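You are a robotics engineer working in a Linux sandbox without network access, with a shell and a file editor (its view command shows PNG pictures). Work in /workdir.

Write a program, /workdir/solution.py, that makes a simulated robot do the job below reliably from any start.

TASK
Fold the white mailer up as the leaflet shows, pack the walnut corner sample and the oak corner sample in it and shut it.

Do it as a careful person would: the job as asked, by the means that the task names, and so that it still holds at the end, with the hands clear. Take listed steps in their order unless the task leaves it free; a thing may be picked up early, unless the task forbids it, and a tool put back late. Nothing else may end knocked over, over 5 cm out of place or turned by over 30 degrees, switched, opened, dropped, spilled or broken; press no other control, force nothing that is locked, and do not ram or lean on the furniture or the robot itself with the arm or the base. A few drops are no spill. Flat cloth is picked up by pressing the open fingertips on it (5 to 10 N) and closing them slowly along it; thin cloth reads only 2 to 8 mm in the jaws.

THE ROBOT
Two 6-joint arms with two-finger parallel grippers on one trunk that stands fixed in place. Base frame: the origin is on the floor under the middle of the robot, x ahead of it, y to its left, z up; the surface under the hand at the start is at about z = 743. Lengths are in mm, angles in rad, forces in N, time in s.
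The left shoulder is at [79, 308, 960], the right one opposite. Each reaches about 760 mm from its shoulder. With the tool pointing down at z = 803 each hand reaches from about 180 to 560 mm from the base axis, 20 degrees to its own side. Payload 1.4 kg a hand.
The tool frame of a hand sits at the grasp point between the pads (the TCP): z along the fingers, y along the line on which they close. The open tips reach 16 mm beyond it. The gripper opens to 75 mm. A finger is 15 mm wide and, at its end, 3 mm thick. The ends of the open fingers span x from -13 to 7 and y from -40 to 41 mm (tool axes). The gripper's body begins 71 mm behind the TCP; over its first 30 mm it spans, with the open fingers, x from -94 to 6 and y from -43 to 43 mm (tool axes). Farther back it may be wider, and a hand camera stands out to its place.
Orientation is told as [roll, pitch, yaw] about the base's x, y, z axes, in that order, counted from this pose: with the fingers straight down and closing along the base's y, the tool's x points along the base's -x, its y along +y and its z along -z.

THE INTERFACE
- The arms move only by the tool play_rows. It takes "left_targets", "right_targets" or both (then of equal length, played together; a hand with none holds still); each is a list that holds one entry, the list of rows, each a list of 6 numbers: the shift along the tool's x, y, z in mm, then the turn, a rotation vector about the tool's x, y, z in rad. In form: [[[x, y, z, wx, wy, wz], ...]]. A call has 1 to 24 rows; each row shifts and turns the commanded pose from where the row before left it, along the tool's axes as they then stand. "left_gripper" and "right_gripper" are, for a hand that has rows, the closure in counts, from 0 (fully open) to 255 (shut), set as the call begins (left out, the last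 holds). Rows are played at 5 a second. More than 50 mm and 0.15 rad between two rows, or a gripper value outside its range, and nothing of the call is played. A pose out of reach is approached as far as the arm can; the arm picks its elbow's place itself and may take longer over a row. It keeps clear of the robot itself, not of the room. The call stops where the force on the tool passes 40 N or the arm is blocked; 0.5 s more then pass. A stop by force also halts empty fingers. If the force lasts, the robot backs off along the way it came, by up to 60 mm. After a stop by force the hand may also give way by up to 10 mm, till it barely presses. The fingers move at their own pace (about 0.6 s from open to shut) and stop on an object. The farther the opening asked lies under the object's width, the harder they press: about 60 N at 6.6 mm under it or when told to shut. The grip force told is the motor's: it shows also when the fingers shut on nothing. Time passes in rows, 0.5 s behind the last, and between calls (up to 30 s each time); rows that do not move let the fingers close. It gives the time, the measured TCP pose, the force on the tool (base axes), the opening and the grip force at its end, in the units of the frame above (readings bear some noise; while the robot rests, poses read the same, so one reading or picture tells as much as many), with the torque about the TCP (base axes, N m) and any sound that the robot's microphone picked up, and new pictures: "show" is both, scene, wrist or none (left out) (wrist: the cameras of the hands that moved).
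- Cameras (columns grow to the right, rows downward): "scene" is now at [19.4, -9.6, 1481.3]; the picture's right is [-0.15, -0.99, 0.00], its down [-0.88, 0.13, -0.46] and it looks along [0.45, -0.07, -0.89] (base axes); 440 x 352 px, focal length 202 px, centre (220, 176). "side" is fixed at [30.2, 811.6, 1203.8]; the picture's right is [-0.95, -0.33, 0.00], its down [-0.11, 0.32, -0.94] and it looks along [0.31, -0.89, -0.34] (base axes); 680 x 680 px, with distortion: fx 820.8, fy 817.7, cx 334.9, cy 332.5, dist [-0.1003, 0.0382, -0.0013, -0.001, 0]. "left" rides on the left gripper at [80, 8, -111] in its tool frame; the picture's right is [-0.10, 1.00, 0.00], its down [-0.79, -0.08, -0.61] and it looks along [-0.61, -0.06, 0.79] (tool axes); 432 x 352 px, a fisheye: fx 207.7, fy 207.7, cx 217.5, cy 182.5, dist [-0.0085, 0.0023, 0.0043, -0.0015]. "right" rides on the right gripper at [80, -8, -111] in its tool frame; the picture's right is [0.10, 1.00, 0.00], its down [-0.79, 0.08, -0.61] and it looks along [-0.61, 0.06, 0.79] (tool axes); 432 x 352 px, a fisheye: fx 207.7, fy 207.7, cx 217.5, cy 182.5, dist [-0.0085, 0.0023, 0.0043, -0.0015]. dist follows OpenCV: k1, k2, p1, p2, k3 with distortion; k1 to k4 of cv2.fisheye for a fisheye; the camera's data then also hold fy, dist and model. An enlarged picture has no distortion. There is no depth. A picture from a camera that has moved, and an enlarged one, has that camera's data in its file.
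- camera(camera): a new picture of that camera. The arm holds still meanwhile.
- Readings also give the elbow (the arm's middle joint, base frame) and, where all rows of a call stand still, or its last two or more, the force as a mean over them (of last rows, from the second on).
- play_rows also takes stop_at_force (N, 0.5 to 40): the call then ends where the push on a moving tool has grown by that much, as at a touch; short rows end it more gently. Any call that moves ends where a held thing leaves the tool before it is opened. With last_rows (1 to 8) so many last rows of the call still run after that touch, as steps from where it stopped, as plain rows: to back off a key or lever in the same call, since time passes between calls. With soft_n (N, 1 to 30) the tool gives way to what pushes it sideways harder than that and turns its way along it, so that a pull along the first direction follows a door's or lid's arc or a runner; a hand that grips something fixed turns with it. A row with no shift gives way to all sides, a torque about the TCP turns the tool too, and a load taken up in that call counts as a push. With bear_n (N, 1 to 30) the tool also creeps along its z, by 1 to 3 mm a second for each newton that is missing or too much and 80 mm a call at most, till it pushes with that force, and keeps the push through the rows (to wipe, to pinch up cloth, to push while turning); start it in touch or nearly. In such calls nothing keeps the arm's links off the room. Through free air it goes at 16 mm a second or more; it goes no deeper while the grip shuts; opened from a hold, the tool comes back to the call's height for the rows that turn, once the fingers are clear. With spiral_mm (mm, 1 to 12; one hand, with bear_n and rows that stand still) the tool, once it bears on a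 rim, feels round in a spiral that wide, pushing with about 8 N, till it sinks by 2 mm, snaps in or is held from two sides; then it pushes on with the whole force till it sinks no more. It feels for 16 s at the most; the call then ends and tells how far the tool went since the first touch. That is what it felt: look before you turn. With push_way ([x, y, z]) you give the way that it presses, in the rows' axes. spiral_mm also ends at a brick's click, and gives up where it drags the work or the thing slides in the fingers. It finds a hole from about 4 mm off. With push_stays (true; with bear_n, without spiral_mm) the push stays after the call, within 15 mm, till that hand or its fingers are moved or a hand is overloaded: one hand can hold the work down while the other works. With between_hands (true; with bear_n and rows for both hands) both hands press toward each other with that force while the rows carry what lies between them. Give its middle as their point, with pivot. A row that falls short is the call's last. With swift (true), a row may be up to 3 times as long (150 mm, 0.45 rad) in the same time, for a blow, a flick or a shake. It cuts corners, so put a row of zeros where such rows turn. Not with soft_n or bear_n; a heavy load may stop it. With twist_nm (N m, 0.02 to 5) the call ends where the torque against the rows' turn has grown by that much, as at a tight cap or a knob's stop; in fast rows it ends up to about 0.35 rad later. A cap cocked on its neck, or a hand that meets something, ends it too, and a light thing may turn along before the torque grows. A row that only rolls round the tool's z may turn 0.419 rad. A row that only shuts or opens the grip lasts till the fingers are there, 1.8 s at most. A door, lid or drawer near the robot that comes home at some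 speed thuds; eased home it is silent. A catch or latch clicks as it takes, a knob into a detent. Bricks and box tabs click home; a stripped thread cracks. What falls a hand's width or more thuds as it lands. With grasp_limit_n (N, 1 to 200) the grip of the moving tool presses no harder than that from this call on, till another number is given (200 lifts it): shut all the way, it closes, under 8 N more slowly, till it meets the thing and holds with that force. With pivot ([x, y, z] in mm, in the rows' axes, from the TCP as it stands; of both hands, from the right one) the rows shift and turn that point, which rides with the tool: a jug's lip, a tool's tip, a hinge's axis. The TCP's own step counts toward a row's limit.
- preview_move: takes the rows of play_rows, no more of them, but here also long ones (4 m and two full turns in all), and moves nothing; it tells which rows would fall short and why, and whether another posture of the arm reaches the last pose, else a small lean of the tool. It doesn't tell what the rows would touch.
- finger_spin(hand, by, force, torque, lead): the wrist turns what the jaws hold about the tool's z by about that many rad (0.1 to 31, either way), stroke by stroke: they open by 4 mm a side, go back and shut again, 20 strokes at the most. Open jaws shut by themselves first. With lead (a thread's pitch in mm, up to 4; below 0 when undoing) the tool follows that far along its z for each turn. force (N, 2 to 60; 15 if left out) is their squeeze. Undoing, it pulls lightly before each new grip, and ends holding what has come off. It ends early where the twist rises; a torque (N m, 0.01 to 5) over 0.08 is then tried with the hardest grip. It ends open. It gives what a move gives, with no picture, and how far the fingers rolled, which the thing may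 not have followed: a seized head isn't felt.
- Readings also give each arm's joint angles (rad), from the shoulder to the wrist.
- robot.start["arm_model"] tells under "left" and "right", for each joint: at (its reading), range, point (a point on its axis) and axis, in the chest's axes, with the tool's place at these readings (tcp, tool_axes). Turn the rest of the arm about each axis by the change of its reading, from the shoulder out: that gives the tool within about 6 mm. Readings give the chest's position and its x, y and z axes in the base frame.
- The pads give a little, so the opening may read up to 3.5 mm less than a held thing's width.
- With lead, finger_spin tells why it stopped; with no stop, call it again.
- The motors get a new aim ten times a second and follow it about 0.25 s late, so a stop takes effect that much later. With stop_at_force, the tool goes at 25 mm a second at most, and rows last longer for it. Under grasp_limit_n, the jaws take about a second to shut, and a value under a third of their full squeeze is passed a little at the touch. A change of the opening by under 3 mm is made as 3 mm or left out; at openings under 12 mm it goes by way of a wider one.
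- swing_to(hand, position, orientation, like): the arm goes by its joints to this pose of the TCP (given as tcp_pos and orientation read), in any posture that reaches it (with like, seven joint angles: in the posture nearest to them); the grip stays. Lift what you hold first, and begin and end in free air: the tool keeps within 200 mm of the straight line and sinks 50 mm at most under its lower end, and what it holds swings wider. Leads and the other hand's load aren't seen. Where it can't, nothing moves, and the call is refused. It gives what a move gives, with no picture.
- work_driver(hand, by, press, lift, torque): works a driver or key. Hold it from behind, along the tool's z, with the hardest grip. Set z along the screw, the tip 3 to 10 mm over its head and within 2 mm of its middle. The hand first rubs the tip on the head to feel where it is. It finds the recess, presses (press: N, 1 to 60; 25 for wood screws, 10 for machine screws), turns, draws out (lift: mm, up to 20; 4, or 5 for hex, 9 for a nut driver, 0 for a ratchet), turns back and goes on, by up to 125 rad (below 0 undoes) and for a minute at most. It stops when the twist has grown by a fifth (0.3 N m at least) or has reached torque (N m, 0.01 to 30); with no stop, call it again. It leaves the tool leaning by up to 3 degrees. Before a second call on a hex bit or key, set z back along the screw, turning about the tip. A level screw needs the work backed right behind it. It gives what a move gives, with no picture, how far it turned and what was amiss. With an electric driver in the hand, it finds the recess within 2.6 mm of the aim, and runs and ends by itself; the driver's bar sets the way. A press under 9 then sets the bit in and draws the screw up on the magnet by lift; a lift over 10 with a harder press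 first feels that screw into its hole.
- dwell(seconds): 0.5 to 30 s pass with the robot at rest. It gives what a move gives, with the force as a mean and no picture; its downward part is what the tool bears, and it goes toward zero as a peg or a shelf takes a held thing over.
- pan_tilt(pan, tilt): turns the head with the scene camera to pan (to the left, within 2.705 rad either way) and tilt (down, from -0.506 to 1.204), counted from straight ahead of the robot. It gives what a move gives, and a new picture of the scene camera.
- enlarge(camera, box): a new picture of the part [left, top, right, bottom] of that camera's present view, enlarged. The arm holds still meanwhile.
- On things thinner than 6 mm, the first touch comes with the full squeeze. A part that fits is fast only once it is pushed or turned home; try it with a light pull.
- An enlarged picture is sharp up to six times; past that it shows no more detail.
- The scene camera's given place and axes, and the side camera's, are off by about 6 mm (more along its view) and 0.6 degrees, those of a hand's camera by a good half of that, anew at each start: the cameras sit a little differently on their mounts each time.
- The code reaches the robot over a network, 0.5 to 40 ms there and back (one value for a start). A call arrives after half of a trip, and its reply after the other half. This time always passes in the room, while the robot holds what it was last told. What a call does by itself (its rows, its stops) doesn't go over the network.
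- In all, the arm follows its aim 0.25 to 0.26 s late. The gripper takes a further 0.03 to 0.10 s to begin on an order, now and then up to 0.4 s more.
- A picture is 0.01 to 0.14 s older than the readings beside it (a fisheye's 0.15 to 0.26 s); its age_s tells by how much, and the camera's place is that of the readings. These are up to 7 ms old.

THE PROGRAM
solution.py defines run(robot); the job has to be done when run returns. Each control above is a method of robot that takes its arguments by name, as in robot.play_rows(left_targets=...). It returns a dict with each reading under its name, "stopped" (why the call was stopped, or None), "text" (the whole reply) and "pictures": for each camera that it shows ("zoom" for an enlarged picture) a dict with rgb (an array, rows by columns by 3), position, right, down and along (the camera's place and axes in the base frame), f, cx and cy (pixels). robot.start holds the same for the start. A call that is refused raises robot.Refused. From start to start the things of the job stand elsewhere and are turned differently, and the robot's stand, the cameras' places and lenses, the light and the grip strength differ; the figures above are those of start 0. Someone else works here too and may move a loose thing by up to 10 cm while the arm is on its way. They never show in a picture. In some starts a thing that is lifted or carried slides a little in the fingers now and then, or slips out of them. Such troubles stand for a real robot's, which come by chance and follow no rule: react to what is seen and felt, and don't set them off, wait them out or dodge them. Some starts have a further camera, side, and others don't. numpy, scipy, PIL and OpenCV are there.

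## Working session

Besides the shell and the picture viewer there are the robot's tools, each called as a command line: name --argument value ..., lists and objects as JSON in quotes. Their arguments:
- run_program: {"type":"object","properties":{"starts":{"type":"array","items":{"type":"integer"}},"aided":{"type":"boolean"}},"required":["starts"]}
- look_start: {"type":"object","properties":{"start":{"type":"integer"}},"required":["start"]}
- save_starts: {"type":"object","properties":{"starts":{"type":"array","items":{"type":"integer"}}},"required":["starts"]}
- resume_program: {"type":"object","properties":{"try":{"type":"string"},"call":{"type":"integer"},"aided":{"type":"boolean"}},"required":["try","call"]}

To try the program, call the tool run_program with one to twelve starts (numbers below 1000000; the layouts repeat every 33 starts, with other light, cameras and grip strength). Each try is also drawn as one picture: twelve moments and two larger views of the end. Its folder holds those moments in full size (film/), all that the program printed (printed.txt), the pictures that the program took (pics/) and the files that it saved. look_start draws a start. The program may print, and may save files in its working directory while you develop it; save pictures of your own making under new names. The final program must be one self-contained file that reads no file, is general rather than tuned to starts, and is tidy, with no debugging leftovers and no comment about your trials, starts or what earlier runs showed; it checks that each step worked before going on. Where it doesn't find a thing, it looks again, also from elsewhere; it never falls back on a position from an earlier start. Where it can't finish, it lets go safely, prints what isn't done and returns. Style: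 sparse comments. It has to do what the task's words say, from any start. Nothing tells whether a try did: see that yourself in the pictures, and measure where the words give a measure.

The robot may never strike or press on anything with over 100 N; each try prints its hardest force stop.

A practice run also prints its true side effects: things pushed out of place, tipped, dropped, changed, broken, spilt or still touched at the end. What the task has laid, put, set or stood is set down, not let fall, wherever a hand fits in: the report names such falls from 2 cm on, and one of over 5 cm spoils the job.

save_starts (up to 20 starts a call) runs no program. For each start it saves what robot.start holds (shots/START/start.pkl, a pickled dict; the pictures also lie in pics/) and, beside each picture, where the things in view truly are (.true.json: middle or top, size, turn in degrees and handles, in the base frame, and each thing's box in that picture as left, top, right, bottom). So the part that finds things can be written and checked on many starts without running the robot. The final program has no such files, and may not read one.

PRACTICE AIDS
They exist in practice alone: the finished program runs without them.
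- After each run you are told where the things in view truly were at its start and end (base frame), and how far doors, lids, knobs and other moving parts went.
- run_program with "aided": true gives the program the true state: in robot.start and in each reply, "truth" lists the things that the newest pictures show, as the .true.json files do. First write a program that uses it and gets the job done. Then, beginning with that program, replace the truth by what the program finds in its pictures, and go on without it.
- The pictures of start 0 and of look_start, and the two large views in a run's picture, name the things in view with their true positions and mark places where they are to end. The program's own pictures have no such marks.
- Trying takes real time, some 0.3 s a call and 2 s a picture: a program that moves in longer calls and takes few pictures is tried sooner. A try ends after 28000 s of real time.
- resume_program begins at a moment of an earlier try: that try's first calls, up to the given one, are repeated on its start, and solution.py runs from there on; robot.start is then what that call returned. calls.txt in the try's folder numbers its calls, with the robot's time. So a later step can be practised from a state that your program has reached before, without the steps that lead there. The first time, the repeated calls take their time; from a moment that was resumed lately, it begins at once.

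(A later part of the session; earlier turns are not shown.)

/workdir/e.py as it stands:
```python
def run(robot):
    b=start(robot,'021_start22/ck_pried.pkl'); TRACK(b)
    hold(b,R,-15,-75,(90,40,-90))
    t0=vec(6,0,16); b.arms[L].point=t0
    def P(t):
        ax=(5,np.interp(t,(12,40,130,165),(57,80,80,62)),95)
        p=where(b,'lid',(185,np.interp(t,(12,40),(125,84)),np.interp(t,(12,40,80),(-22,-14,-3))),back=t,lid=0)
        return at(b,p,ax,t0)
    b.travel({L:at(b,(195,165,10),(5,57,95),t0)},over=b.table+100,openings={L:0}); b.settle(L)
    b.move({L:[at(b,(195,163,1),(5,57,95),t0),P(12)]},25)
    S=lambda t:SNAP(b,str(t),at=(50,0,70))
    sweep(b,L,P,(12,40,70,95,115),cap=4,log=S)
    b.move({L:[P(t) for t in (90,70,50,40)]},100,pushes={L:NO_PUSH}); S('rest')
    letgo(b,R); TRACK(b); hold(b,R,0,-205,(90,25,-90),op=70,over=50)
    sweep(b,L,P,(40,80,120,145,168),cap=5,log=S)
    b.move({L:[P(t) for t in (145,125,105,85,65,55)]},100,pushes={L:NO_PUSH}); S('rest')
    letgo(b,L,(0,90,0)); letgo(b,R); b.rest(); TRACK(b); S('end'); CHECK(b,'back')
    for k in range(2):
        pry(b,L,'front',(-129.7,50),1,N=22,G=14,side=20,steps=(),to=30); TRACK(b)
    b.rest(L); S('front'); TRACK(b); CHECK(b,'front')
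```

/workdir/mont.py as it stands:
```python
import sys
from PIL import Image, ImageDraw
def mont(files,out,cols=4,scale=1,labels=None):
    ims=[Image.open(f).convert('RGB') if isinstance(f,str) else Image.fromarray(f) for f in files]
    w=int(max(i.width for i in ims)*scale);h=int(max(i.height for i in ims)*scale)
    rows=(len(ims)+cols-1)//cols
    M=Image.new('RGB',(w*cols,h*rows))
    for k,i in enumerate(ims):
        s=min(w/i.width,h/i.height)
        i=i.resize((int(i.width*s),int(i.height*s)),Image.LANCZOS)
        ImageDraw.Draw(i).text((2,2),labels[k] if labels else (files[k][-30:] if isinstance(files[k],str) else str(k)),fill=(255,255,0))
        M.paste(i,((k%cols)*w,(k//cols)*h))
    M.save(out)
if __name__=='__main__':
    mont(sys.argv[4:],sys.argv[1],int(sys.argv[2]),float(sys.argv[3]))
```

```bash
cd /workdir && ls && wc -l src/*.py lib0.py e.py dev.py
```

```text
__pycache__
build.sh
cal.pkl
dev.py
dry.py
e.py
exp.py
exp1.py
go.sh
last.sh
lay.py
lib0.py
m2.png
mont.py
off.py
pics
runs
shots
solution.py
src
start0
t.py
t0.py
t1.py
t2.py
t3.py
t4.py
t5.py
t6.py
t7.py
t8.py
t9.py
  123 src/a_kin.py
   41 src/b_cam.py
   85 src/c_box.py
   99 src/d_see.py
  253 src/e_arm.py
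   91 src/f_cell.py
   89 lib0.py
   20 e.py
   69 dev.py
  870 total
```

```bash
cd /workdir && cat lib0.py e.py dev.py go.sh last.sh
```

```text
def where(b,name,p,**ang): return apply(panel_frames(np.eye(4),{**b.angles,**ang})[name],p)
def at(b,p,axes,pt=TIP): R=tool_axes(*axes); return b.box@frame(R,vec(*p)-R@pt)
def W(b,v): return b.box[:3,:3]@vec(*v)
def hold(b,h,x,y,axes=None,F=18,op=0,over=110):
    s=SIDE[h]; axes=axes or (-90*s,35,90*s); b.arms[h].point=TIP
    b.travel({h:at(b,(x,y,14),axes)},over=b.table+over,openings={h:op}); b.settle(h,within=3)
    b.move({h:at(b,(x,y,1),axes)},20); b.move({},pushes={h:-F*EZ})
def letgo(b,h,d=(0,0,60)):
    b.move({},pushes={h:NO_PUSH}); b.move({h:shifted(b.arms[h].goal,W(b,d))},100)
def tip(b,h): a=b.arms[h]; return apply(inverse(b.box)@a.pose,a.point),b.box[:3,:3].T@a.force
def axes2(out,lean,side,flip):
    hd=deg(np.arctan2(out[1],out[0]))+flip*90
    return turn(np.cross(EZ,out)*rad(lean))@tool_axes(hd,side,hd+180)
def pry(b,h,name,edge,flip,side=0,N=16,G=8,to=42,op=75,steps=(15,25,35),over=60,snap=0):
    out=np.cross(EZ,PANELS[name][2]); e=vec(*edge,-HALF); a=b.arms[h]
    A=lambda lean:axes2(out,lean,side,flip); R0=A(3)
    pad=vec(np.clip(-40*R0[2,0],-6,6),op/2*np.sign(R0[:,1]@out),16); heel=pad*(1,-1,1)
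    P=lambda p,lean,pt:b.box@frame(A(lean),p-A(lean)@pt)
    a.point=pad
    b.travel({h:P(e+4*out+10*EZ,6,pad)},over=b.table+over,openings={h:op}); b.settle(h)
    b.move({h:P(e+4*out-3*EZ,6,pad)},20); z0=tip(b,h)[0]
    b.move({h:P(e+.5*out-3*EZ,6,pad)},20); z1=tip(b,h)[0]
    a.point=(pad+heel)/2
    b.move({h:P(e+.5*out-2*EZ,3,pad)},20,pushes={h:-N*EZ}); LOG('pry',name,z0,z1,*tip(b,h))
    a.point=.2*pad+.8*heel; b.move({},pushes={h:-N*EZ})
    r=b.grip({h:op-35},grasp_limit_n=G); r=b.grip({h:op-35}); LOG('  grip',a.opening,r[h+'_grasp_force'])
    a.point=heel; c=apply(inverse(b.box)@a.goal,heel)
    for t in (*steps,to):
        r=b.move({h:[P(c,l,heel) for l in np.linspace(deg(np.arcsin(-(inverse(b.box)@a.goal)[:3,2]@out/np.cos(rad(side)))),-t,4)[1:]]},30); LOG('   ',t,a.opening,r[h+'_grasp_force'],*tip(b,h),TRUE(b,e))
        if snap: a.point=pad*(1,a.opening/op,1); SNAP(b,str(t),h,half=16); a.point=heel
    b.grip({h:75}); b.move({h:P(c+35*EZ-5*out,-20,heel)},60,pushes={h:NO_PUSH}); b.move({h:P(c+70*EZ,0,heel)},100); LOG('  rest',TRUE(b,e))

def bend(b,h,name,edge,flip,side,peak,depth=16,lean=20,over=90,snap=1):
    out=np.cross(EZ,PANELS[name][2]); e=vec(*edge,-HALF); a=b.arms[h]
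    a0=b.angles.get(name,0); R0=axes2(out,0,side,flip)
    pt=vec(np.clip(-40*R0[2,0],-6,6),-2.3*np.sign(R0[:,1]@out),16); a.point=pt
    def P(t,d=0):
        l=np.interp(t,(40,80),(lean,8)); R=axes2(out,l,side,flip)
        if t<90-l+8: p=where(b,name,e,**{name:t})-depth*(np.cos(rad(l-8))*EZ+np.sin(rad(l-8))*out)
        else: p=where(b,name,e-depth*out,**{name:t})
        p[2]=max(p[2],2)
        return b.box@frame(R,p+d*out-R@pt)
    b.travel({h:P(a0,12)},over=b.table+over,openings={h:0}); b.settle(h,within=2.5)
    b.move({h:P(a0)},30,pushes={h:W(b,-3*out)})
    b.move({h:[P(t) for t in np.linspace(a0,60,5)]},40); LOG('  60',*tip(b,h),TRUE(b,e))
    b.move({h:[P(t) for t in np.linspace(60,peak,10)]},50,pushes={h:W(b,-3*EZ)}); LOG('  peak',*tip(b,h),TRUE(b,e))
    if snap: SNAP(b,name,at=where(b,name,e,**{name:90}),half=130)
    b.move({h:[P(t) for t in np.linspace(peak,60,6)]+[P(50,15)]},80,pushes={h:NO_PUSH}); LOG('  rest',TRUE(b,e))
    letgo(b,h,(0,0,70))
def start(robot,ck='006_start22/ck_cal.pkl'):
    b=RESUME(Spy(robot),Bench,ck)
    if ck.startswith('006'):
        for a in b.arms.values(): a.way,a.friction=np.zeros(6),np.array([STICTION,STICTION])
    return b
def TRACK(b):
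    b.overview(); T=Spy.truth; m=T['white mailer']; n=m['n']; A,B=[vec(0,0)],[m['centre'][:2]]
    for k,t in T.items():
        if k in NAMES: b.angles[NAMES[k]]=t['now']
    F=panel_frames(np.eye(4),b.angles)
    for k,p in (('front wall',(-66.5,0)),('back wall',(66.5,0)),('left outer wall',(0,108.2)),('right outer wall',(0,-108.2)),('lid',(129.5,0)),('left wall top',(0,171.4)),('right wall top',(0,-171.4))):
        if k in T and T[k]['n']==n: A.append(apply(F[NAMES[k]],(*p,0))[:2]); B.append(T[k]['pivot'][:2])
    A,B=np.array(A),np.array(B)
    x=least_squares(lambda x:np.r_[(apply(flat_pose(x[0],x[1],0,x[2]),np.c_[A,0*A[:,0]])[:,:2]-B).ravel(),x[2]-m['yaw']-90],[*m['centre'][:2],m['yaw']+90]).x
    T=flat_pose(x[0],x[1],0,x[2])
    if not hasattr(b,'t0'): b.t0=b.box@inverse(T)
    b.box=b.t0@T
def drag(b,h,G):
    s=SIDE[h]; ax=(-45*s,15,180-45*s); a=b.arms[h]; a.point=TIP
    b.travel({h:at(b,(10,0,14),ax)},over=b.table+110,openings={h:75}); b.settle(h,within=3)
    b.move({h:at(b,(10,0,0),ax)},20); b.move({},pushes={h:-8*EZ})
    A=a.pose; T=G@inverse(b.box)@a.goal
    b.move({h:T},40,pushes={h:-8*EZ+2.4*unit(T[:3,3]-a.goal[:3,3])}); b.move({},pushes={h:-8*EZ}); letgo(b,h)
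    TRACK(b); LOG('drag',b.box[:3,3],heading_of(b.box))
def chk(b,h,P,label=''):
    o=b.arms[OTHER[h]]; LOG('chk',label,np.array([b.room(h,T) for T in P]).round(),np.array([gap(b.arms[h].balls(T),o.balls(o.goal)) for T in P]).round())
L,R='left','right'
def give(a,t):
    T,points,axes=chain(a.hand,a.aim); l=np.cross(axes,apply(T,a.point)-points)@t
    return np.sum(l*l/STIFFNESS)
def sweep(b,h,P,ts,f=1.,cap=6.,extra=lambda t:np.zeros(3),speed=60,log=None,again=1):
    a=b.arms[h]
    for t0,t1 in list(zip(ts,ts[1:]))+[(ts[-1],ts[-1])]*again:
        d=np.sign(ts[-1]-ts[0])*abs(ts[-1]-ts[0])/100
        w=unit(apply(P(t1),a.point)-apply(P(t1-d),a.point))
        b.move({h:[P(t) for t in np.linspace(t0,t1,4)[1:]]},speed,pushes={h:f*w+W(b,extra(t1))})
        e=apply(a.goal,a.point)-apply(a.pose,a.point)
        LOG('  sw',t1,'f',f,'lag',e@w,b.box[:3,:3].T@e,log(t1) if log else '')
        f=np.clip(f+(e@w)/give(a,w),0,cap)
    return f
def run(robot):
    b=start(robot,'021_start22/ck_pried.pkl'); TRACK(b)
    hold(b,R,-15,-75,(90,40,-90))
    t0=vec(6,0,16); b.arms[L].point=t0
    def P(t):
        ax=(5,np.interp(t,(12,40,130,165),(57,80,80,62)),95)
        p=where(b,'lid',(185,np.interp(t,(12,40),(125,84)),np.interp(t,(12,40,80),(-22,-14,-3))),back=t,lid=0)
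        return at(b,p,ax,t0)
    b.travel({L:at(b,(195,165,10),(5,57,95),t0)},over=b.table+100,openings={L:0}); b.settle(L)
    b.move({L:[at(b,(195,163,1),(5,57,95),t0),P(12)]},25)
    S=lambda t:SNAP(b,str(t),at=(50,0,70))
    sweep(b,L,P,(12,40,70,95,115),cap=4,log=S)
    b.move({L:[P(t) for t in (90,70,50,40)]},100,pushes={L:NO_PUSH}); S('rest')
    letgo(b,R); TRACK(b); hold(b,R,0,-205,(90,25,-90),op=70,over=50)
    sweep(b,L,P,(40,80,120,145,168),cap=5,log=S)
    b.move({L:[P(t) for t in (145,125,105,85,65,55)]},100,pushes={L:NO_PUSH}); S('rest')
    letgo(b,L,(0,90,0)); letgo(b,R); b.rest(); TRACK(b); S('end'); CHECK(b,'back')
    for k in range(2):
        pry(b,L,'front',(-129.7,50),1,N=22,G=14,side=20,steps=(),to=30); TRACK(b)
    b.rest(L); S('front'); TRACK(b); CHECK(b,'front')
import pickle, traceback
np.set_printoptions(suppress=True,precision=1,linewidth=200)
_LOGF=open('log.txt','w')
def LOG(*a):
    print(f'[{Spy.n}]',*[round(float(x),2) if isinstance(x,(float,np.floating)) else x for x in a],file=_LOGF,flush=True)
class Spy:
    n=0; truth={}; shots=[]
    def __init__(s,robot): s._r=robot; s.start=robot.start; s.Refused=robot.Refused; s.note(robot.start)
    def note(s,r):
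        for t in r.get('truth') or []: Spy.truth[t['name'].replace('white mailer ','')]=dict(t,n=Spy.n)
    def __getattr__(s,k):
        f=getattr(s._r,k)
        def g(**a):
            Spy.n+=1; r=f(**a); s.note(r)
            if r.get('stopped'): LOG('STOPPED',r['stopped'])
            if k=='play_rows':
                for l in r['text'].split('\n'):
                    if not l.startswith(('time','left_','right_','chest','head','stops so far','left joints','right joints')) and l.strip(): LOG('TEXT',l[:220])
            return r
        return g
def CHECK(b,name):
    d={k:v for k,v in b.__dict__.items() if k!='robot'}
    pickle.dump((Spy.n,d),open(f'ck_{name}.pkl','wb')); LOG('CHECKPOINT',name)
def RESUME(robot,cls,path):
    n,d=pickle.load(open('/workdir/runs/'+path,'rb')); b=cls.__new__(cls); b.__dict__.update(d); b.robot=robot; Spy.n=n
    for h,a in list(b.arms.items()):
        x=Arm.__new__(Arm); x.__dict__.update(a); b.arms[h]=x
    return b
def CHECK(b,name):
    d={k:v for k,v in b.__dict__.items() if k!='robot'}; d['arms']={h:a.__dict__ for h,a in b.arms.items()}
    pickle.dump((Spy.n,d),open(f'ck_{name}.pkl','wb')); LOG('CHECKPOINT',name)
def SNAP(b,label,cam='side',at=(20,0,50),half=210):
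    from PIL import Image, ImageDraw
    n0=Spy.n
    if cam=='side':
        if not hasattr(b,'side'): b.side=b.robot.start['pictures'].get('side')
        c=b.side
        if c is None: cam='scene'
    if cam=='side':
        d=apply(b.box,at)-c['position']; z=d@c['along']; u=c['cx']+c['f']*(d@c['right'])/z; v=c['cy']+c['f']*(d@c['down'])/z; r=half*c['f']/z
        u=np.clip(u,r,680-r); v=np.clip(v,.8*r,680-.8*r)
        p=b.robot.enlarge(camera='side',box=[int(u-r),int(v-.8*r),int(u+r),int(v+.8*r)])['pictures']['zoom']
    elif cam=='scene': p=b.close_up(apply(b.box,np.array(at)+np.array([[-.7,-1,0],[.7,1,0]])*half*.8),0)
    elif half<100:
        pic=b.robot.camera(camera=cam)['pictures'][cam] if not hasattr(b,'w'+cam) else getattr(b,'w'+cam); setattr(b,'w'+cam,pic)
        u,v=to_pixels(pic,apply(inverse(b.arms[cam].mount),b.arms[cam].point)); r=half*1.4
        p=b.robot.enlarge(camera=cam,box=[int(u-r),int(v-.8*r),int(u+r),int(v+.8*r)])['pictures']['zoom']
    else: p=b.robot.camera(camera=cam)['pictures'][cam]
    im=Image.fromarray(p['rgb']).resize((480,384),Image.LANCZOS); ImageDraw.Draw(im).text((3,3),f'{Spy.n} {label}',fill=(255,255,0),font_size=16,stroke_width=1,stroke_fill=(0,0,0))
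    im.save(f'snap_{Spy.n:04d}.jpg',quality=88)
    T={k:t for k,t in Spy.truth.items() if t['n']>n0}
    short=lambda k:k.replace('left ','L').replace('right ','R').replace(' wall','').replace('wall ','').replace('front ear','fe').replace('back ear','be').replace('lid wing','wing')
    m=T.get('white mailer')
    LOG('SNAP',label,*([m['centre'],m['yaw']+90,'tilt',m['tilt']] if m else []),' '.join(f"{short(k)}={t['now']:.0f}" for k,t in sorted(T.items()) if 'now' in t and abs(t['now'])>.5))
def TIPS(b,h): a=b.arms[h]; I=inverse(b.box); return apply(I@a.pose,TIP),apply(I@a.goal,TIP),I[:3,:3]@a.force
def ANG(b,at=(0,0,20)):
    n0=Spy.n; b.close_up(apply(b.box,np.array(at)+np.array([[-.7,-1,0],[.7,1,0]])*60),0)
    T={k:t for k,t in Spy.truth.items() if t['n']>n0}
    short=lambda k:k.replace('left ','L').replace('right ','R').replace(' wall','').replace('wall ','').replace('front ear','fe').replace('back ear','be').replace('lid wing','wing')
    m=T.get('white mailer')
    return (f"{m['centre']} {m['yaw']+90} t{m['tilt']} " if m else '')+' '.join(f"{short(k)}={t['now']:.0f}" for k,t in sorted(T.items()) if 'now' in t and abs(t['now'])>.5)
NAMES={'front wall':'front','back wall':'back','lid':'lid','tuck flap':'tuck'}
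for _s in SIDE: NAMES.update({f'{_s} {a}':f'{_s} {c}' for a,c in [('front ear','front ear'),('back ear','back ear'),('outer wall','outer'),('wall top','top'),('inner wall','inner'),('lid wing','wing')]})
def TRUE(b,at=(0,0,20)):
    s=ANG(b,at)
    for k,t in Spy.truth.items():
        if k in NAMES: b.angles[NAMES[k]]=t['now']
    return s
DRY=False
#!/bin/bash
cd /workdir; cat lib0.py e.py > exp.py; ./build.sh exp.py && python3 dry.py 2>&1 | tail -25
#!/bin/bash
# last.sh [run] [cols] : log + montage of snaps
cd /workdir; D=${1:-$(ls -d runs/*|tail -1)}; [ -d "$D" ] || D=$(ls -d runs/$1*|tail -1)
rm -f m.png; cat $D/log.txt | cut -c1-230 | tail -${N:-70}; ls $D/snap_*.jpg >/dev/null 2>&1 && python3 - $D ${2:-4} <<'P'
import sys,glob
from mont import mont
f=sorted(glob.glob(sys.argv[1]+'/snap_*.jpg'))[-16:]; mont(f,'m.png',int(sys.argv[2]),.9,['']*len(f))
P
```

```bash
cd /workdir && cat src/a_kin.py src/b_cam.py src/c_box.py src/e_arm.py
```

```text
import itertools

import cv2
import numpy as np
from scipy.optimize import least_squares
from scipy.spatial.transform import Rotation

SIDE = {'left': 1, 'right': -1}
OTHER = {'left': 'right', 'right': 'left'}
EX, EY, EZ = np.eye(3)
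DOWN = np.diag([-1., 1., -1.])
rad, deg = np.radians, np.degrees


class Trouble(Exception):
    pass


def vec(*a):
    return np.array(a, float)


def unit(v):
    return np.asarray(v, float) / np.linalg.norm(v)


def wrap(a):
    return (a + 180) % 360 - 180


def turn(v):
    return cv2.Rodrigues(np.asarray(v, float))[0]


def turn_vector(R):
    return Rotation.from_matrix(R).as_rotvec()


def frame(R=None, p=(0, 0, 0)):
    T = np.eye(4)
    if R is not None:
        T[:3, :3] = R
    T[:3, 3] = p
    return T


def inverse(T):
    return frame(T[:3, :3].T, -T[:3, :3].T @ T[:3, 3])


def apply(T, p):
    return np.asarray(p, float) @ T[:3, :3].T + T[:3, 3]


def about(point, axis, degrees):
    R = turn(np.asarray(axis, float) * rad(degrees))
    return frame(R, point - R @ point)


def shifted(T, d):
    return frame(T[:3, :3], T[:3, 3] + d)


# Joints: azimuth, shoulder, elbow, wrist pitch, wrist yaw, roll.
LINKS = (264.0, 252.24, 74.0)
WRIST = vec(-44, 0, -166.3)
LOW = vec(-2.58, -1.535, 0.035, -1.535, -1.535, -2.059)
HIGH = vec(2.58, 2.059, 3.054, 1.535, 1.535, 2.059)


def joints_from_reading(hand, q):
    s = SIDE[hand]
    return vec(-s * q[0], q[1], q[3], q[4], s * (q[5] - np.pi / 2), -s * q[6])


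def chain(hand, j):
    """Tool frame, a point on each joint's axis, and the axes."""
    out = vec(np.cos(j[0]), np.sin(j[0]), 0)
    across = vec(-out[1], out[0], 0)
    points = [vec(60, 300 * SIDE[hand], 960)]
    points.append(points[0] + 20 * out)
    pitch = j[1] + j[2] + j[3]
    for length, a in zip(LINKS, (j[1], j[1] + j[2] - 0.2401, pitch)):
        points.append(points[-1] + length * (np.sin(a) * out + np.cos(a) * EZ))
    points.append(points[-1])
    R5 = turn(j[0] * EZ) @ turn(pitch * EY)
    R = R5 @ turn(-j[4] * EX) @ turn(j[5] * EZ)
    axes = np.array([EZ, across, across, across, -R5[:, 0], R[:, 2]])
    return frame(R, points[-1] - R @ WRIST), np.array(points), axes


def forward(hand, j):
    return chain(hand, j)[0]


def solve_joints(hand, T):
    """Joints for a tool frame and their margin (rad) to the limits; below 0 it is out of reach."""
    w = apply(T, WRIST) - vec(60, 300 * SIDE[hand], 960)
    azimuth = np.arctan2(w[1], w[0])
    R = turn(-azimuth * EZ) @ T[:3, :3]
    yaw = np.arcsin(np.clip(R[1, 2], -1, 1))
    pitch = np.arctan2(R[0, 2], R[2, 2]) % (2 * np.pi)
    roll = np.arctan2(R[1, 0], R[1, 1])
    r = np.hypot(w[0], w[1]) - 20 - LINKS[2] * np.sin(pitch)
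    z = w[2] - LINKS[2] * np.cos(pitch)
    c = (r * r + z * z - LINKS[0] ** 2 - LINKS[1] ** 2) / (2 * LINKS[0] * LINKS[1])
    bend = np.arccos(np.clip(c, -1, 1))
    shoulder = np.arctan2(r, z) - np.arctan2(LINKS[1] * np.sin(bend), LINKS[0] + LINKS[1] * np.cos(bend))
    j = vec(azimuth, shoulder, bend + 0.2401, pitch - shoulder - bend - 0.2401, yaw, roll)
    return j, min((j - LOW).min(), (HIGH - j).min(), 0.97 - c)


def tool_axes(heading, lean=0., toward=0.):
    """Fingers down, body toward `heading`; then the wrist is leant by `lean` toward `toward` (degrees)."""
    axis = vec(-np.sin(rad(toward)), np.cos(rad(toward)), 0)
    return turn(axis * rad(lean)) @ turn(EZ * rad(heading)) @ DOWN


def blend(A, B, t, point):
    R = A[:3, :3] @ turn(t * turn_vector(A[:3, :3].T @ B[:3, :3]))
    return frame(R, (1 - t) * apply(A, point) + t * apply(B, point) - R @ point)


def camera_frame(pic):
    R = np.array([pic['right'], pic['down'], pic['along']], float).T
    u, _, vt = np.linalg.svd(R)
    return frame(u @ vt, pic['position'])


def to_pixels(pic, P):
    """Points in the camera's axes to array coordinates (column, row)."""
    P = np.asarray(P, float)
    if pic.get('model') == 'fisheye':
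        r = np.maximum(np.hypot(P[..., 0], P[..., 1]), 1e-9)
        t = np.minimum(np.arctan2(r, P[..., 2]), 1.6)
        k = pic['dist']
        scale = t * (1 + k[0] * t ** 2 + k[1] * t ** 4 + k[2] * t ** 6 + k[3] * t ** 8) / r
    else:
        scale = 1 / np.maximum(P[..., 2], 1.)
    f = vec(pic['f'], pic.get('fy') or pic['f'])
    return P[..., :2] * scale[..., None] * f + vec(pic['cx'], pic['cy']) - 0.5


def to_rays(pic, uv):
    f = vec(pic['f'], pic.get('fy') or pic['f'])
    xy = (np.asarray(uv, float) + 0.5 - vec(pic['cx'], pic['cy'])) / f
    r = np.maximum(np.linalg.norm(xy, axis=-1, keepdims=True), 1e-9)
    t = np.arctan(r)
    if pic.get('model') == 'fisheye':
        k, t = pic['dist'], r
        for _ in range(5):
            t = r / (1 + k[0] * t ** 2 + k[1] * t ** 4 + k[2] * t ** 6 + k[3] * t ** 8)
    return np.concatenate([xy / r * np.sin(t), np.cos(t)], -1)


def sample(image, uv):
    uv = np.asarray(uv, np.float32)
    flat = uv.reshape(-1, 2)
    padded = np.zeros((-(-len(flat) // 1024) * 1024 or 1024, 2), np.float32)
    padded[:len(flat)] = flat
    out = cv2.remap(image, padded.reshape(-1, 1024, 2), None, cv2.INTER_LINEAR, borderMode=cv2.BORDER_REPLICATE)
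    return out.reshape((-1,) + image.shape[2:])[:len(flat)].reshape(uv.shape[:-1] + image.shape[2:])


# The mailer's cutting pattern (mm): x runs from the front wall to the lid, y to the left.
HALF = 1.5
WALL_X, WALL_Y, HEIGHT = 66.5, 108.2, 63.
EAR_Y, TOP_Y, INNER_Y, END_Y = 105., 171.4, 178.1, 240.
LID_X, TUCK_X, END_X, WING_Y = 129.5, 259., 315., 97.


def both_sides(points):
    return points + [(x, -y) for x, y in points[::-1]]


def cutting_pattern():
    """name: (parent, point on the crease, axis of the fold, outline)."""
    panels = {
        'base': (None, (0, 0), EX, both_sides([(-WALL_X, WALL_Y), (WALL_X, WALL_Y)])),
        'front': ('base', (-WALL_X, 0), EY,
                  both_sides([(-119.3, 3.5), (-123, 9), (-129.7, 11), (-129.7, 105.5), (-WALL_X, 105.5)])),
        'back': ('base', (WALL_X, 0), -EY, both_sides([(WALL_X, 105.5), (LID_X, 105.5)])),
        'lid': ('back', (LID_X, 0), -EY, both_sides([(LID_X, 97.8), (TUCK_X, 97.8)])),
        'tuck': ('lid', (TUCK_X, 0), -EY,
                 both_sides([(TUCK_X, 92.6), (293, 92.6), (304, 89.7), (312, 81.5), (END_X, 70)]))}
    for name, s in SIDE.items():
        def add(key, parent, y, outline):
            points = [(a, s * b) for a, b in outline]
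            panels[f'{name} {key}'] = (parent, (0, s * y), s * EX, points[::s])
        ear = [(70, EAR_Y), (70, 164.3), (73.7, 168), (112, 168), (125, 142.7), (127.3, EAR_Y)]
        add('front ear', 'front', EAR_Y, [(-x, y) for x, y in ear[::-1]])
        add('back ear', 'back', EAR_Y, ear)
        add('outer', 'base', WALL_Y, [(-68, WALL_Y), (-68, TOP_Y), (68, TOP_Y), (68, WALL_Y)])
        add('top', f'{name} outer', TOP_Y, [(-63.6, TOP_Y), (-63.6, INNER_Y), (63.6, INNER_Y), (63.6, TOP_Y)])
        add('inner', f'{name} top', INNER_Y,
            [(-63.5, INNER_Y), (-61, END_Y), (-48, END_Y), (-46, 242.7), (-24, 242.7), (-22, END_Y),
             (22, END_Y), (24, 242.7), (46, 242.7), (48, END_Y), (61, END_Y), (63.5, INNER_Y)])
        add('wing', 'lid', WING_Y, [(132, WING_Y), (133.3, 106), (138, 115.2), (146, 124.7), (160, 136),
                                    (186, 151.3), (233, 151.3), (252, WING_Y)])
    return {k: (parent, vec(*point, 0), axis, np.array([(x, y, 0.) for x, y in outline]))
            for k, (parent, point, axis, outline) in panels.items()}


PANELS = cutting_pattern()


def inside(outline, xy):
    hit = np.zeros(len(xy), bool)
    for a, b in zip(outline, np.roll(outline, -1, 0)):
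        if a[1] != b[1]:
            crossing = a[0] + (xy[:, 1] - a[1]) * (b[0] - a[0]) / (b[1] - a[1])
            hit ^= ((a[1] > xy[:, 1]) != (b[1] > xy[:, 1])) & (xy[:, 0] < crossing)
    return hit


def edge_samples(step=6.):
    """Points along all panel edges: panel, point, outward normal, and whether the flat blank ends there."""
    names, points, normals = [], [], []
    for name, (_, _, _, outline) in PANELS.items():
        for a, b in zip(outline, np.roll(outline, -1, 0)):
            n = int(np.linalg.norm(b - a) / step) if np.linalg.norm(b - a) > 9 else 0
            for t in (np.arange(n) + 0.5) / max(n, 1):
                names.append(name)
                points.append(a + t * (b - a))
                normals.append(np.cross(EZ, unit(b - a)))
    points, normals = np.array(points), np.array(normals)
    covered = np.any([inside(p[3], points + 6 * normals) for p in PANELS.values()], 0)
    return np.array(names), points, normals, ~covered


EDGE_PANEL, EDGE_POINT, EDGE_NORMAL, EDGE_IS_RIM = edge_samples()
RIM, RIM_NORMAL = EDGE_POINT[EDGE_IS_RIM] + HALF * EZ, EDGE_NORMAL[EDGE_IS_RIM]


def panel_frames(pose, angles):
    frames = {None: pose}
    for name, (parent, point, axis, _) in PANELS.items():
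        frames[name] = frames[parent] @ about(point, axis, angles.get(name, 0.))
    return frames


def flat_pose(x, y, z, heading):
    return frame(turn(EZ * rad(heading)), (x, y, z))


def heading_of(T):
    return deg(np.arctan2(T[1, 0], T[0, 0]))


STICTION = vec(5.5, 24, 15, 12, 14, 12) / 1000
BACKLASH = vec(2.9, 1.5, 0.7, 1.6, 2.1, 1.5) / 1000
SAG = vec(0, 0, 0, 3.5, 2, 0) / 1000
STIFFNESS = vec(80, 80, 80, 10, 10, 10) * 1000
# Spread of the base's shift and turn, the joints' zeros, and the camera's shift and turn (mm, mrad).
SPREAD = vec(15, 15, 15, 12, 12, 12, 10, 15, 15, 60, 60, 60, 3, 3, 3, 5, 5, 5)
TIP = vec(0, 0, 16)
NO_PUSH = np.zeros(3)
SLAB = (vec(-200, -470, 822), vec(160, 470, 895))


def slab_distance(points):
    return np.linalg.norm(np.maximum(0, np.maximum(SLAB[0] - points, points - SLAB[1])), axis=-1)


def gap(a, b):
    """Least distance between two sets of balls."""
    return (np.linalg.norm(a[:, None, :3] - b[None, :, :3], axis=2) - a[:, None, 3] - b[None, :, 3]).min()


class Arm:
    """One arm: its readings, its calibration and the aim that it was last given."""

    def __init__(self, hand, reading):
        self.hand = hand
        self.errors = np.zeros(18)
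        self.command = self.pose_in(reading)
        self.mount = None
        self.read(reading)
        self.aim, self.lead, self.push = self.joints.copy(), np.zeros(6), NO_PUSH
        self.point, self.way, self.friction = TIP, np.zeros(6), np.array([STICTION, STICTION])

    def pose_in(self, reading):
        R = Rotation.from_euler('xyz', reading[self.hand + '_orientation']).as_matrix() @ DOWN
        return frame(R, reading[self.hand + '_tcp_pos'])

    def read(self, reading):
        self.raw = self.pose_in(reading)
        self.joints = solve_joints(self.hand, self.raw)[0]
        self.opening = reading[self.hand + '_opening']
        self.force = vec(*reading[self.hand + '_force'])
        self.lag = solve_joints(self.hand, self.command)[0] - self.joints
        self.links = self.joints - BACKLASH * np.clip(1.5 * self.lag / STICTION, -1, 1)

    def base(self, errors):
        shoulder = vec(60, 300 * SIDE[self.hand], 960)
        return nudge(frame(None, shoulder), errors[:6]) @ frame(None, -shoulder)

    def sag(self, j):
        T, points, axes = chain(self.hand, j)
        lever = np.sum(np.cross(apply(T, (-44, 0, -110)) - points, -EZ) * axes, 1)
        return SAG * np.tanh(lever / 15)

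    def pose_at(self, j, errors=None):
        errors = self.errors if errors is None else errors
        return self.base(errors) @ forward(self.hand, j + errors[6:12] / 1000 + self.sag(j))

    def joints_for(self, T):
        j, margin = solve_joints(self.hand, inverse(self.base(self.errors)) @ T)
        j = j - self.errors[6:12] / 1000
        j = j - self.sag(j)
        stretch = 0.97 - np.cos(j[2] - 0.2401) if margin > -0.03 or j[2] > 0.3 else margin
        return j, min((j - LOW).min(), (HIGH - j).min(), stretch)

    @property
    def pose(self):
        return self.pose_at(self.links)

    @property
    def goal(self):
        return self.pose_at(self.aim)

    @property
    def camera(self):
        return nudge(self.pose @ self.mount, self.errors[12:])

    def balls(self, T, opening=None):
        """The hand without its fingertips and the forearm, as rows of x, y, z and radius."""
        wide = max(33., (self.opening if opening is None else opening) / 2 + 12)
        hand = [(x, y, -76, 12) for x in (-6, -44, -82) for y in (-wide, 0, wide)]
        hand += [(-44, 0, -120, 34), (-44, 0, -166, 38), (40, 0, -115, 8), (87, 0, -115, 20)]
        hand = np.array(hand, float)
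        _, joints, axes = chain(self.hand, self.joints_for(T)[0] + self.errors[6:12] / 1000)
        arm = [joints[4] + 58 * axes[4]] + [joints[3] + t * (joints[2] - joints[3]) for t in np.linspace(0, 1, 6)]
        return np.r_[np.c_[apply(T, hand[:, :3]), hand[:, 3]], np.c_[apply(self.base(self.errors), arm), [38] * 7]]

    def calibrate(self, views):
        """views: link angles with the camera pose that was seen there. Returns each view's miss in mm."""
        def misses(errors):
            out = []
            for j, camera in views:
                T = self.pose_at(j, errors)
                D = inverse(T) @ camera @ inverse(nudge(self.mount, errors[12:]))
                out.append(np.r_[D[:3, 3], 200 * turn_vector(D[:3, :3])])
            return np.array(out)
        for loss in ('soft_l1', 'cauchy'):
            self.errors = least_squares(lambda e: np.r_[misses(e).ravel() / 0.7, e / SPREAD], self.errors,
                                        loss=loss, f_scale=3, x_scale=SPREAD, max_nfev=20).x
        return np.linalg.norm(misses(self.errors), axis=1)

    def commanded(self):
        """The pose to ask for so that the soft joints reach the aim and give the push."""
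        T, points, axes = chain(self.hand, self.aim)
        torque = np.cross(axes, apply(T, self.point) - points) @ self.push
        return forward(self.hand, np.clip(self.aim + self.lead + torque / STIFFNESS, LOW + 0.005, HIGH - 0.005))

    def sliding_lag(self, way):
        return np.where(way > 0, self.friction[0], -self.friction[1])

    def step_to(self, T, push):
        j = self.joints_for(T)[0]
        d = j - self.aim
        full = self.sliding_lag(d) + np.sign(d) * BACKLASH
        self.lead += (full - self.lead) * np.minimum(np.abs(d) / 0.003, 1)
        self.aim, self.push = j, push
        self.way = np.where(np.abs(d) > 0.003, np.sign(d), 0)
        return self.commanded()

    def learn_friction(self):
        for row, way in enumerate((1, -1)):
            seen = np.clip(way * self.lag, 0.2 * STICTION, 1.7 * STICTION)
            self.friction[row] += 0.4 * (seen - self.friction[row]) * (self.way == way)

    def trim(self):
        """Moves the few joints that bring the fingertip home best, and lets the others stick."""
        T, points, axes = chain(self.hand, self.joints)
        J = np.cross(axes, apply(T, TIP) - points).T
        miss = apply(self.goal, TIP) - apply(self.pose, TIP)
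        options = []
        for n in (1, 2, 3):
            for used in map(list, itertools.combinations(range(5), n)):
                d = np.zeros(6)
                d[used] = np.linalg.solve(J[:, used].T @ J[:, used] + 900 * np.eye(n), J[:, used].T @ miss)
                doubt = np.where(d * self.way > 0, 0.002, 0.003)[used] * np.linalg.norm(J[:, used], axis=0)
                skew = 60 * axes.T @ (self.links + d - self.aim)
                options.append((np.sum((J @ d - miss) ** 2) + np.sum(doubt ** 2) + np.sum(skew ** 2), d))
        d = min(options, key=lambda o: o[0])[1]
        lag = np.sign(d) * np.maximum(np.abs(self.sliding_lag(d)), np.minimum(np.sign(d) * self.lag, 2 * STICTION))
        self.lead, self.way = self.joints + d + lag - self.aim, np.sign(d)
        return self.commanded()


class Hands:
    """Moves both arms along paths of true tool poses."""

    def __init__(self, robot):
        self.robot = robot
        self.arms = {hand: Arm(hand, robot.start) for hand in SIDE}
        self.heard = ''
        self.table = 750.

    def room(self, hand, T, opening=None):
        """How far (about mm) a pose is from the joints' limits, the robot's body and the board."""
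        arm = self.arms[hand]
        balls = arm.balls(T, opening)
        return min(200 * arm.joints_for(T)[1], (slab_distance(balls[:, :3]) - balls[:, 3]).min(),
                   (balls[:, 2] - balls[:, 3]).min() - self.table)

    def take(self, reply):
        if 'left_tcp_pos' in reply:
            for arm in self.arms.values():
                arm.read(reply)
        self.heard += ' '.join(line for line in reply['text'].split('\n') if 'click' in line or 'thud' in line)
        return reply

    def send(self, poses, openings=None, **options):
        rows = {hand: [] for hand in poses}
        ends = {hand: [self.arms[hand].command] for hand in poses}
        for group in zip(*poses.values()):
            starts = [ends[hand][-1] for hand in poses]
            steps = [inverse(A) @ B for A, B in zip(starts, group)]
            n = 1 + int(max(max(np.linalg.norm(D[:3, 3]) / 48, np.linalg.norm(turn_vector(D[:3, :3])) / 0.145)
                            for D in steps))
            for hand, A, B in zip(poses, starts, group):
                for i in range(1, n + 1):
                    T = blend(A, B, i / n, np.zeros(3))
                    D = inverse(ends[hand][-1]) @ T
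                    rows[hand].append([*map(float, D[:3, 3]), *map(float, turn_vector(D[:3, :3]))])
                    ends[hand].append(T)
        for hand, mm in (openings or {}).items():
            options[hand + '_gripper'] = int(np.clip(round(255 * (1 - mm / 75)), 0, 255))
        count = len(next(iter(rows.values())))
        for k in range(0, count, 24):
            reply = self.robot.play_rows(**{hand + '_targets': [r[k:k + 24]] for hand, r in rows.items()}, **options)
            for hand in poses:
                arm = self.arms[hand]
                arm.command = arm.pose_in(reply) if reply['stopped'] else ends[hand][min(k + 24, count)]
            self.take(reply)
            if reply['stopped'] or 'out of reach' in reply['text']:
                for hand in poses:
                    arm = self.arms[hand]
                    arm.aim, arm.lead, arm.push = arm.joints.copy(), np.zeros(6), NO_PUSH
                raise Trouble('a move was cut short')
        return reply

    def move(self, paths, speed=60., pushes=None, openings=None, **options):
        """paths: for each hand a pose or equally many poses. pushes: the force to build up on the way."""
        paths = {h: [self.arms[h].goal] + (list(p) if np.ndim(p) == 3 else [p]) for h, p in paths.items()}
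        for hand in {**(openings or {}), **(pushes or {})}:
            paths.setdefault(hand, [self.arms[hand].goal] * max([2] + [len(p) for p in paths.values()]))
        fine = {hand: [] for hand in paths}
        for k in range(1, len(next(iter(paths.values())))):
            steps = [inverse(p[k - 1]) @ p[k] for p in paths.values()]
            span = max(max(np.linalg.norm(apply(D, TIP) - TIP), 130 * np.linalg.norm(turn_vector(D[:3, :3])))
                       for D in steps)
            n = max(int(np.ceil(span / (speed / 5) - 0.01)), 3 if pushes and len(paths[next(iter(paths))]) == 2 else 1)
            for hand, p in paths.items():
                fine[hand] += [blend(p[k - 1], p[k], (i + 1) / n, TIP) for i in range(n)]
        poses = {}
        for hand, path in fine.items():
            if min(self.room(hand, T) for T in path) < min(-4, self.room(hand, paths[hand][0]) - 4):
                raise Trouble(f'a pose is out of the {hand} hand\'s reach')
        for hand, path in fine.items():
            arm = self.arms[hand]
            before, after = arm.push, np.asarray((pushes or {}).get(hand, arm.push), float)
            poses[hand] = [arm.step_to(T, before + (after - before) * (i + 1) / len(path)) for i, T in enumerate(path)]
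        return self.send(poses, openings, **options)

    def settle(self, *hands, within=1.5, tries=4):
        """In free air: brings the fingertips to their aim."""
        self.send({h: [self.arms[h].command] for h in hands})
        for _ in range(tries):
            for h in hands:
                self.arms[h].learn_friction()
            hands = [h for h in hands if self.miss(h) > within]
            if not hands:
                break
            self.send({h: [self.arms[h].trim()] * 2 for h in hands})

    def miss(self, hand):
        arm = self.arms[hand]
        return np.linalg.norm(apply(arm.pose, TIP) - apply(arm.goal, TIP))

    def grip(self, openings, **options):
        return self.send({h: [self.arms[h].command] * 2 for h in openings}, openings, **options)

    def travel(self, goals, over=0., speed=200., **options):
        """Through free air: up to the height `over`, across with the joints turning evenly, and down."""
        paths = {}
        for hand, B in goals.items():
            arm = self.arms[hand]
            A = arm.goal
            A1, B1 = (shifted(T, EZ * max(0., over - T[2, 3])) for T in (A, B))
            ja, jb = arm.joints_for(A1)[0], arm.joints_for(B1)[0]
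            across = []
            for t in np.linspace(0, 1, 7):
                T = arm.pose_at(ja + t * (jb - ja))
                straight = frame(T[:3, :3], (1 - t) * A1[:3, 3] + t * B1[:3, 3])
                across.append(straight if arm.joints_for(straight)[1] > 0 else T)
            paths[hand] = across + [B]
        return self.move(paths, speed, **options)
```

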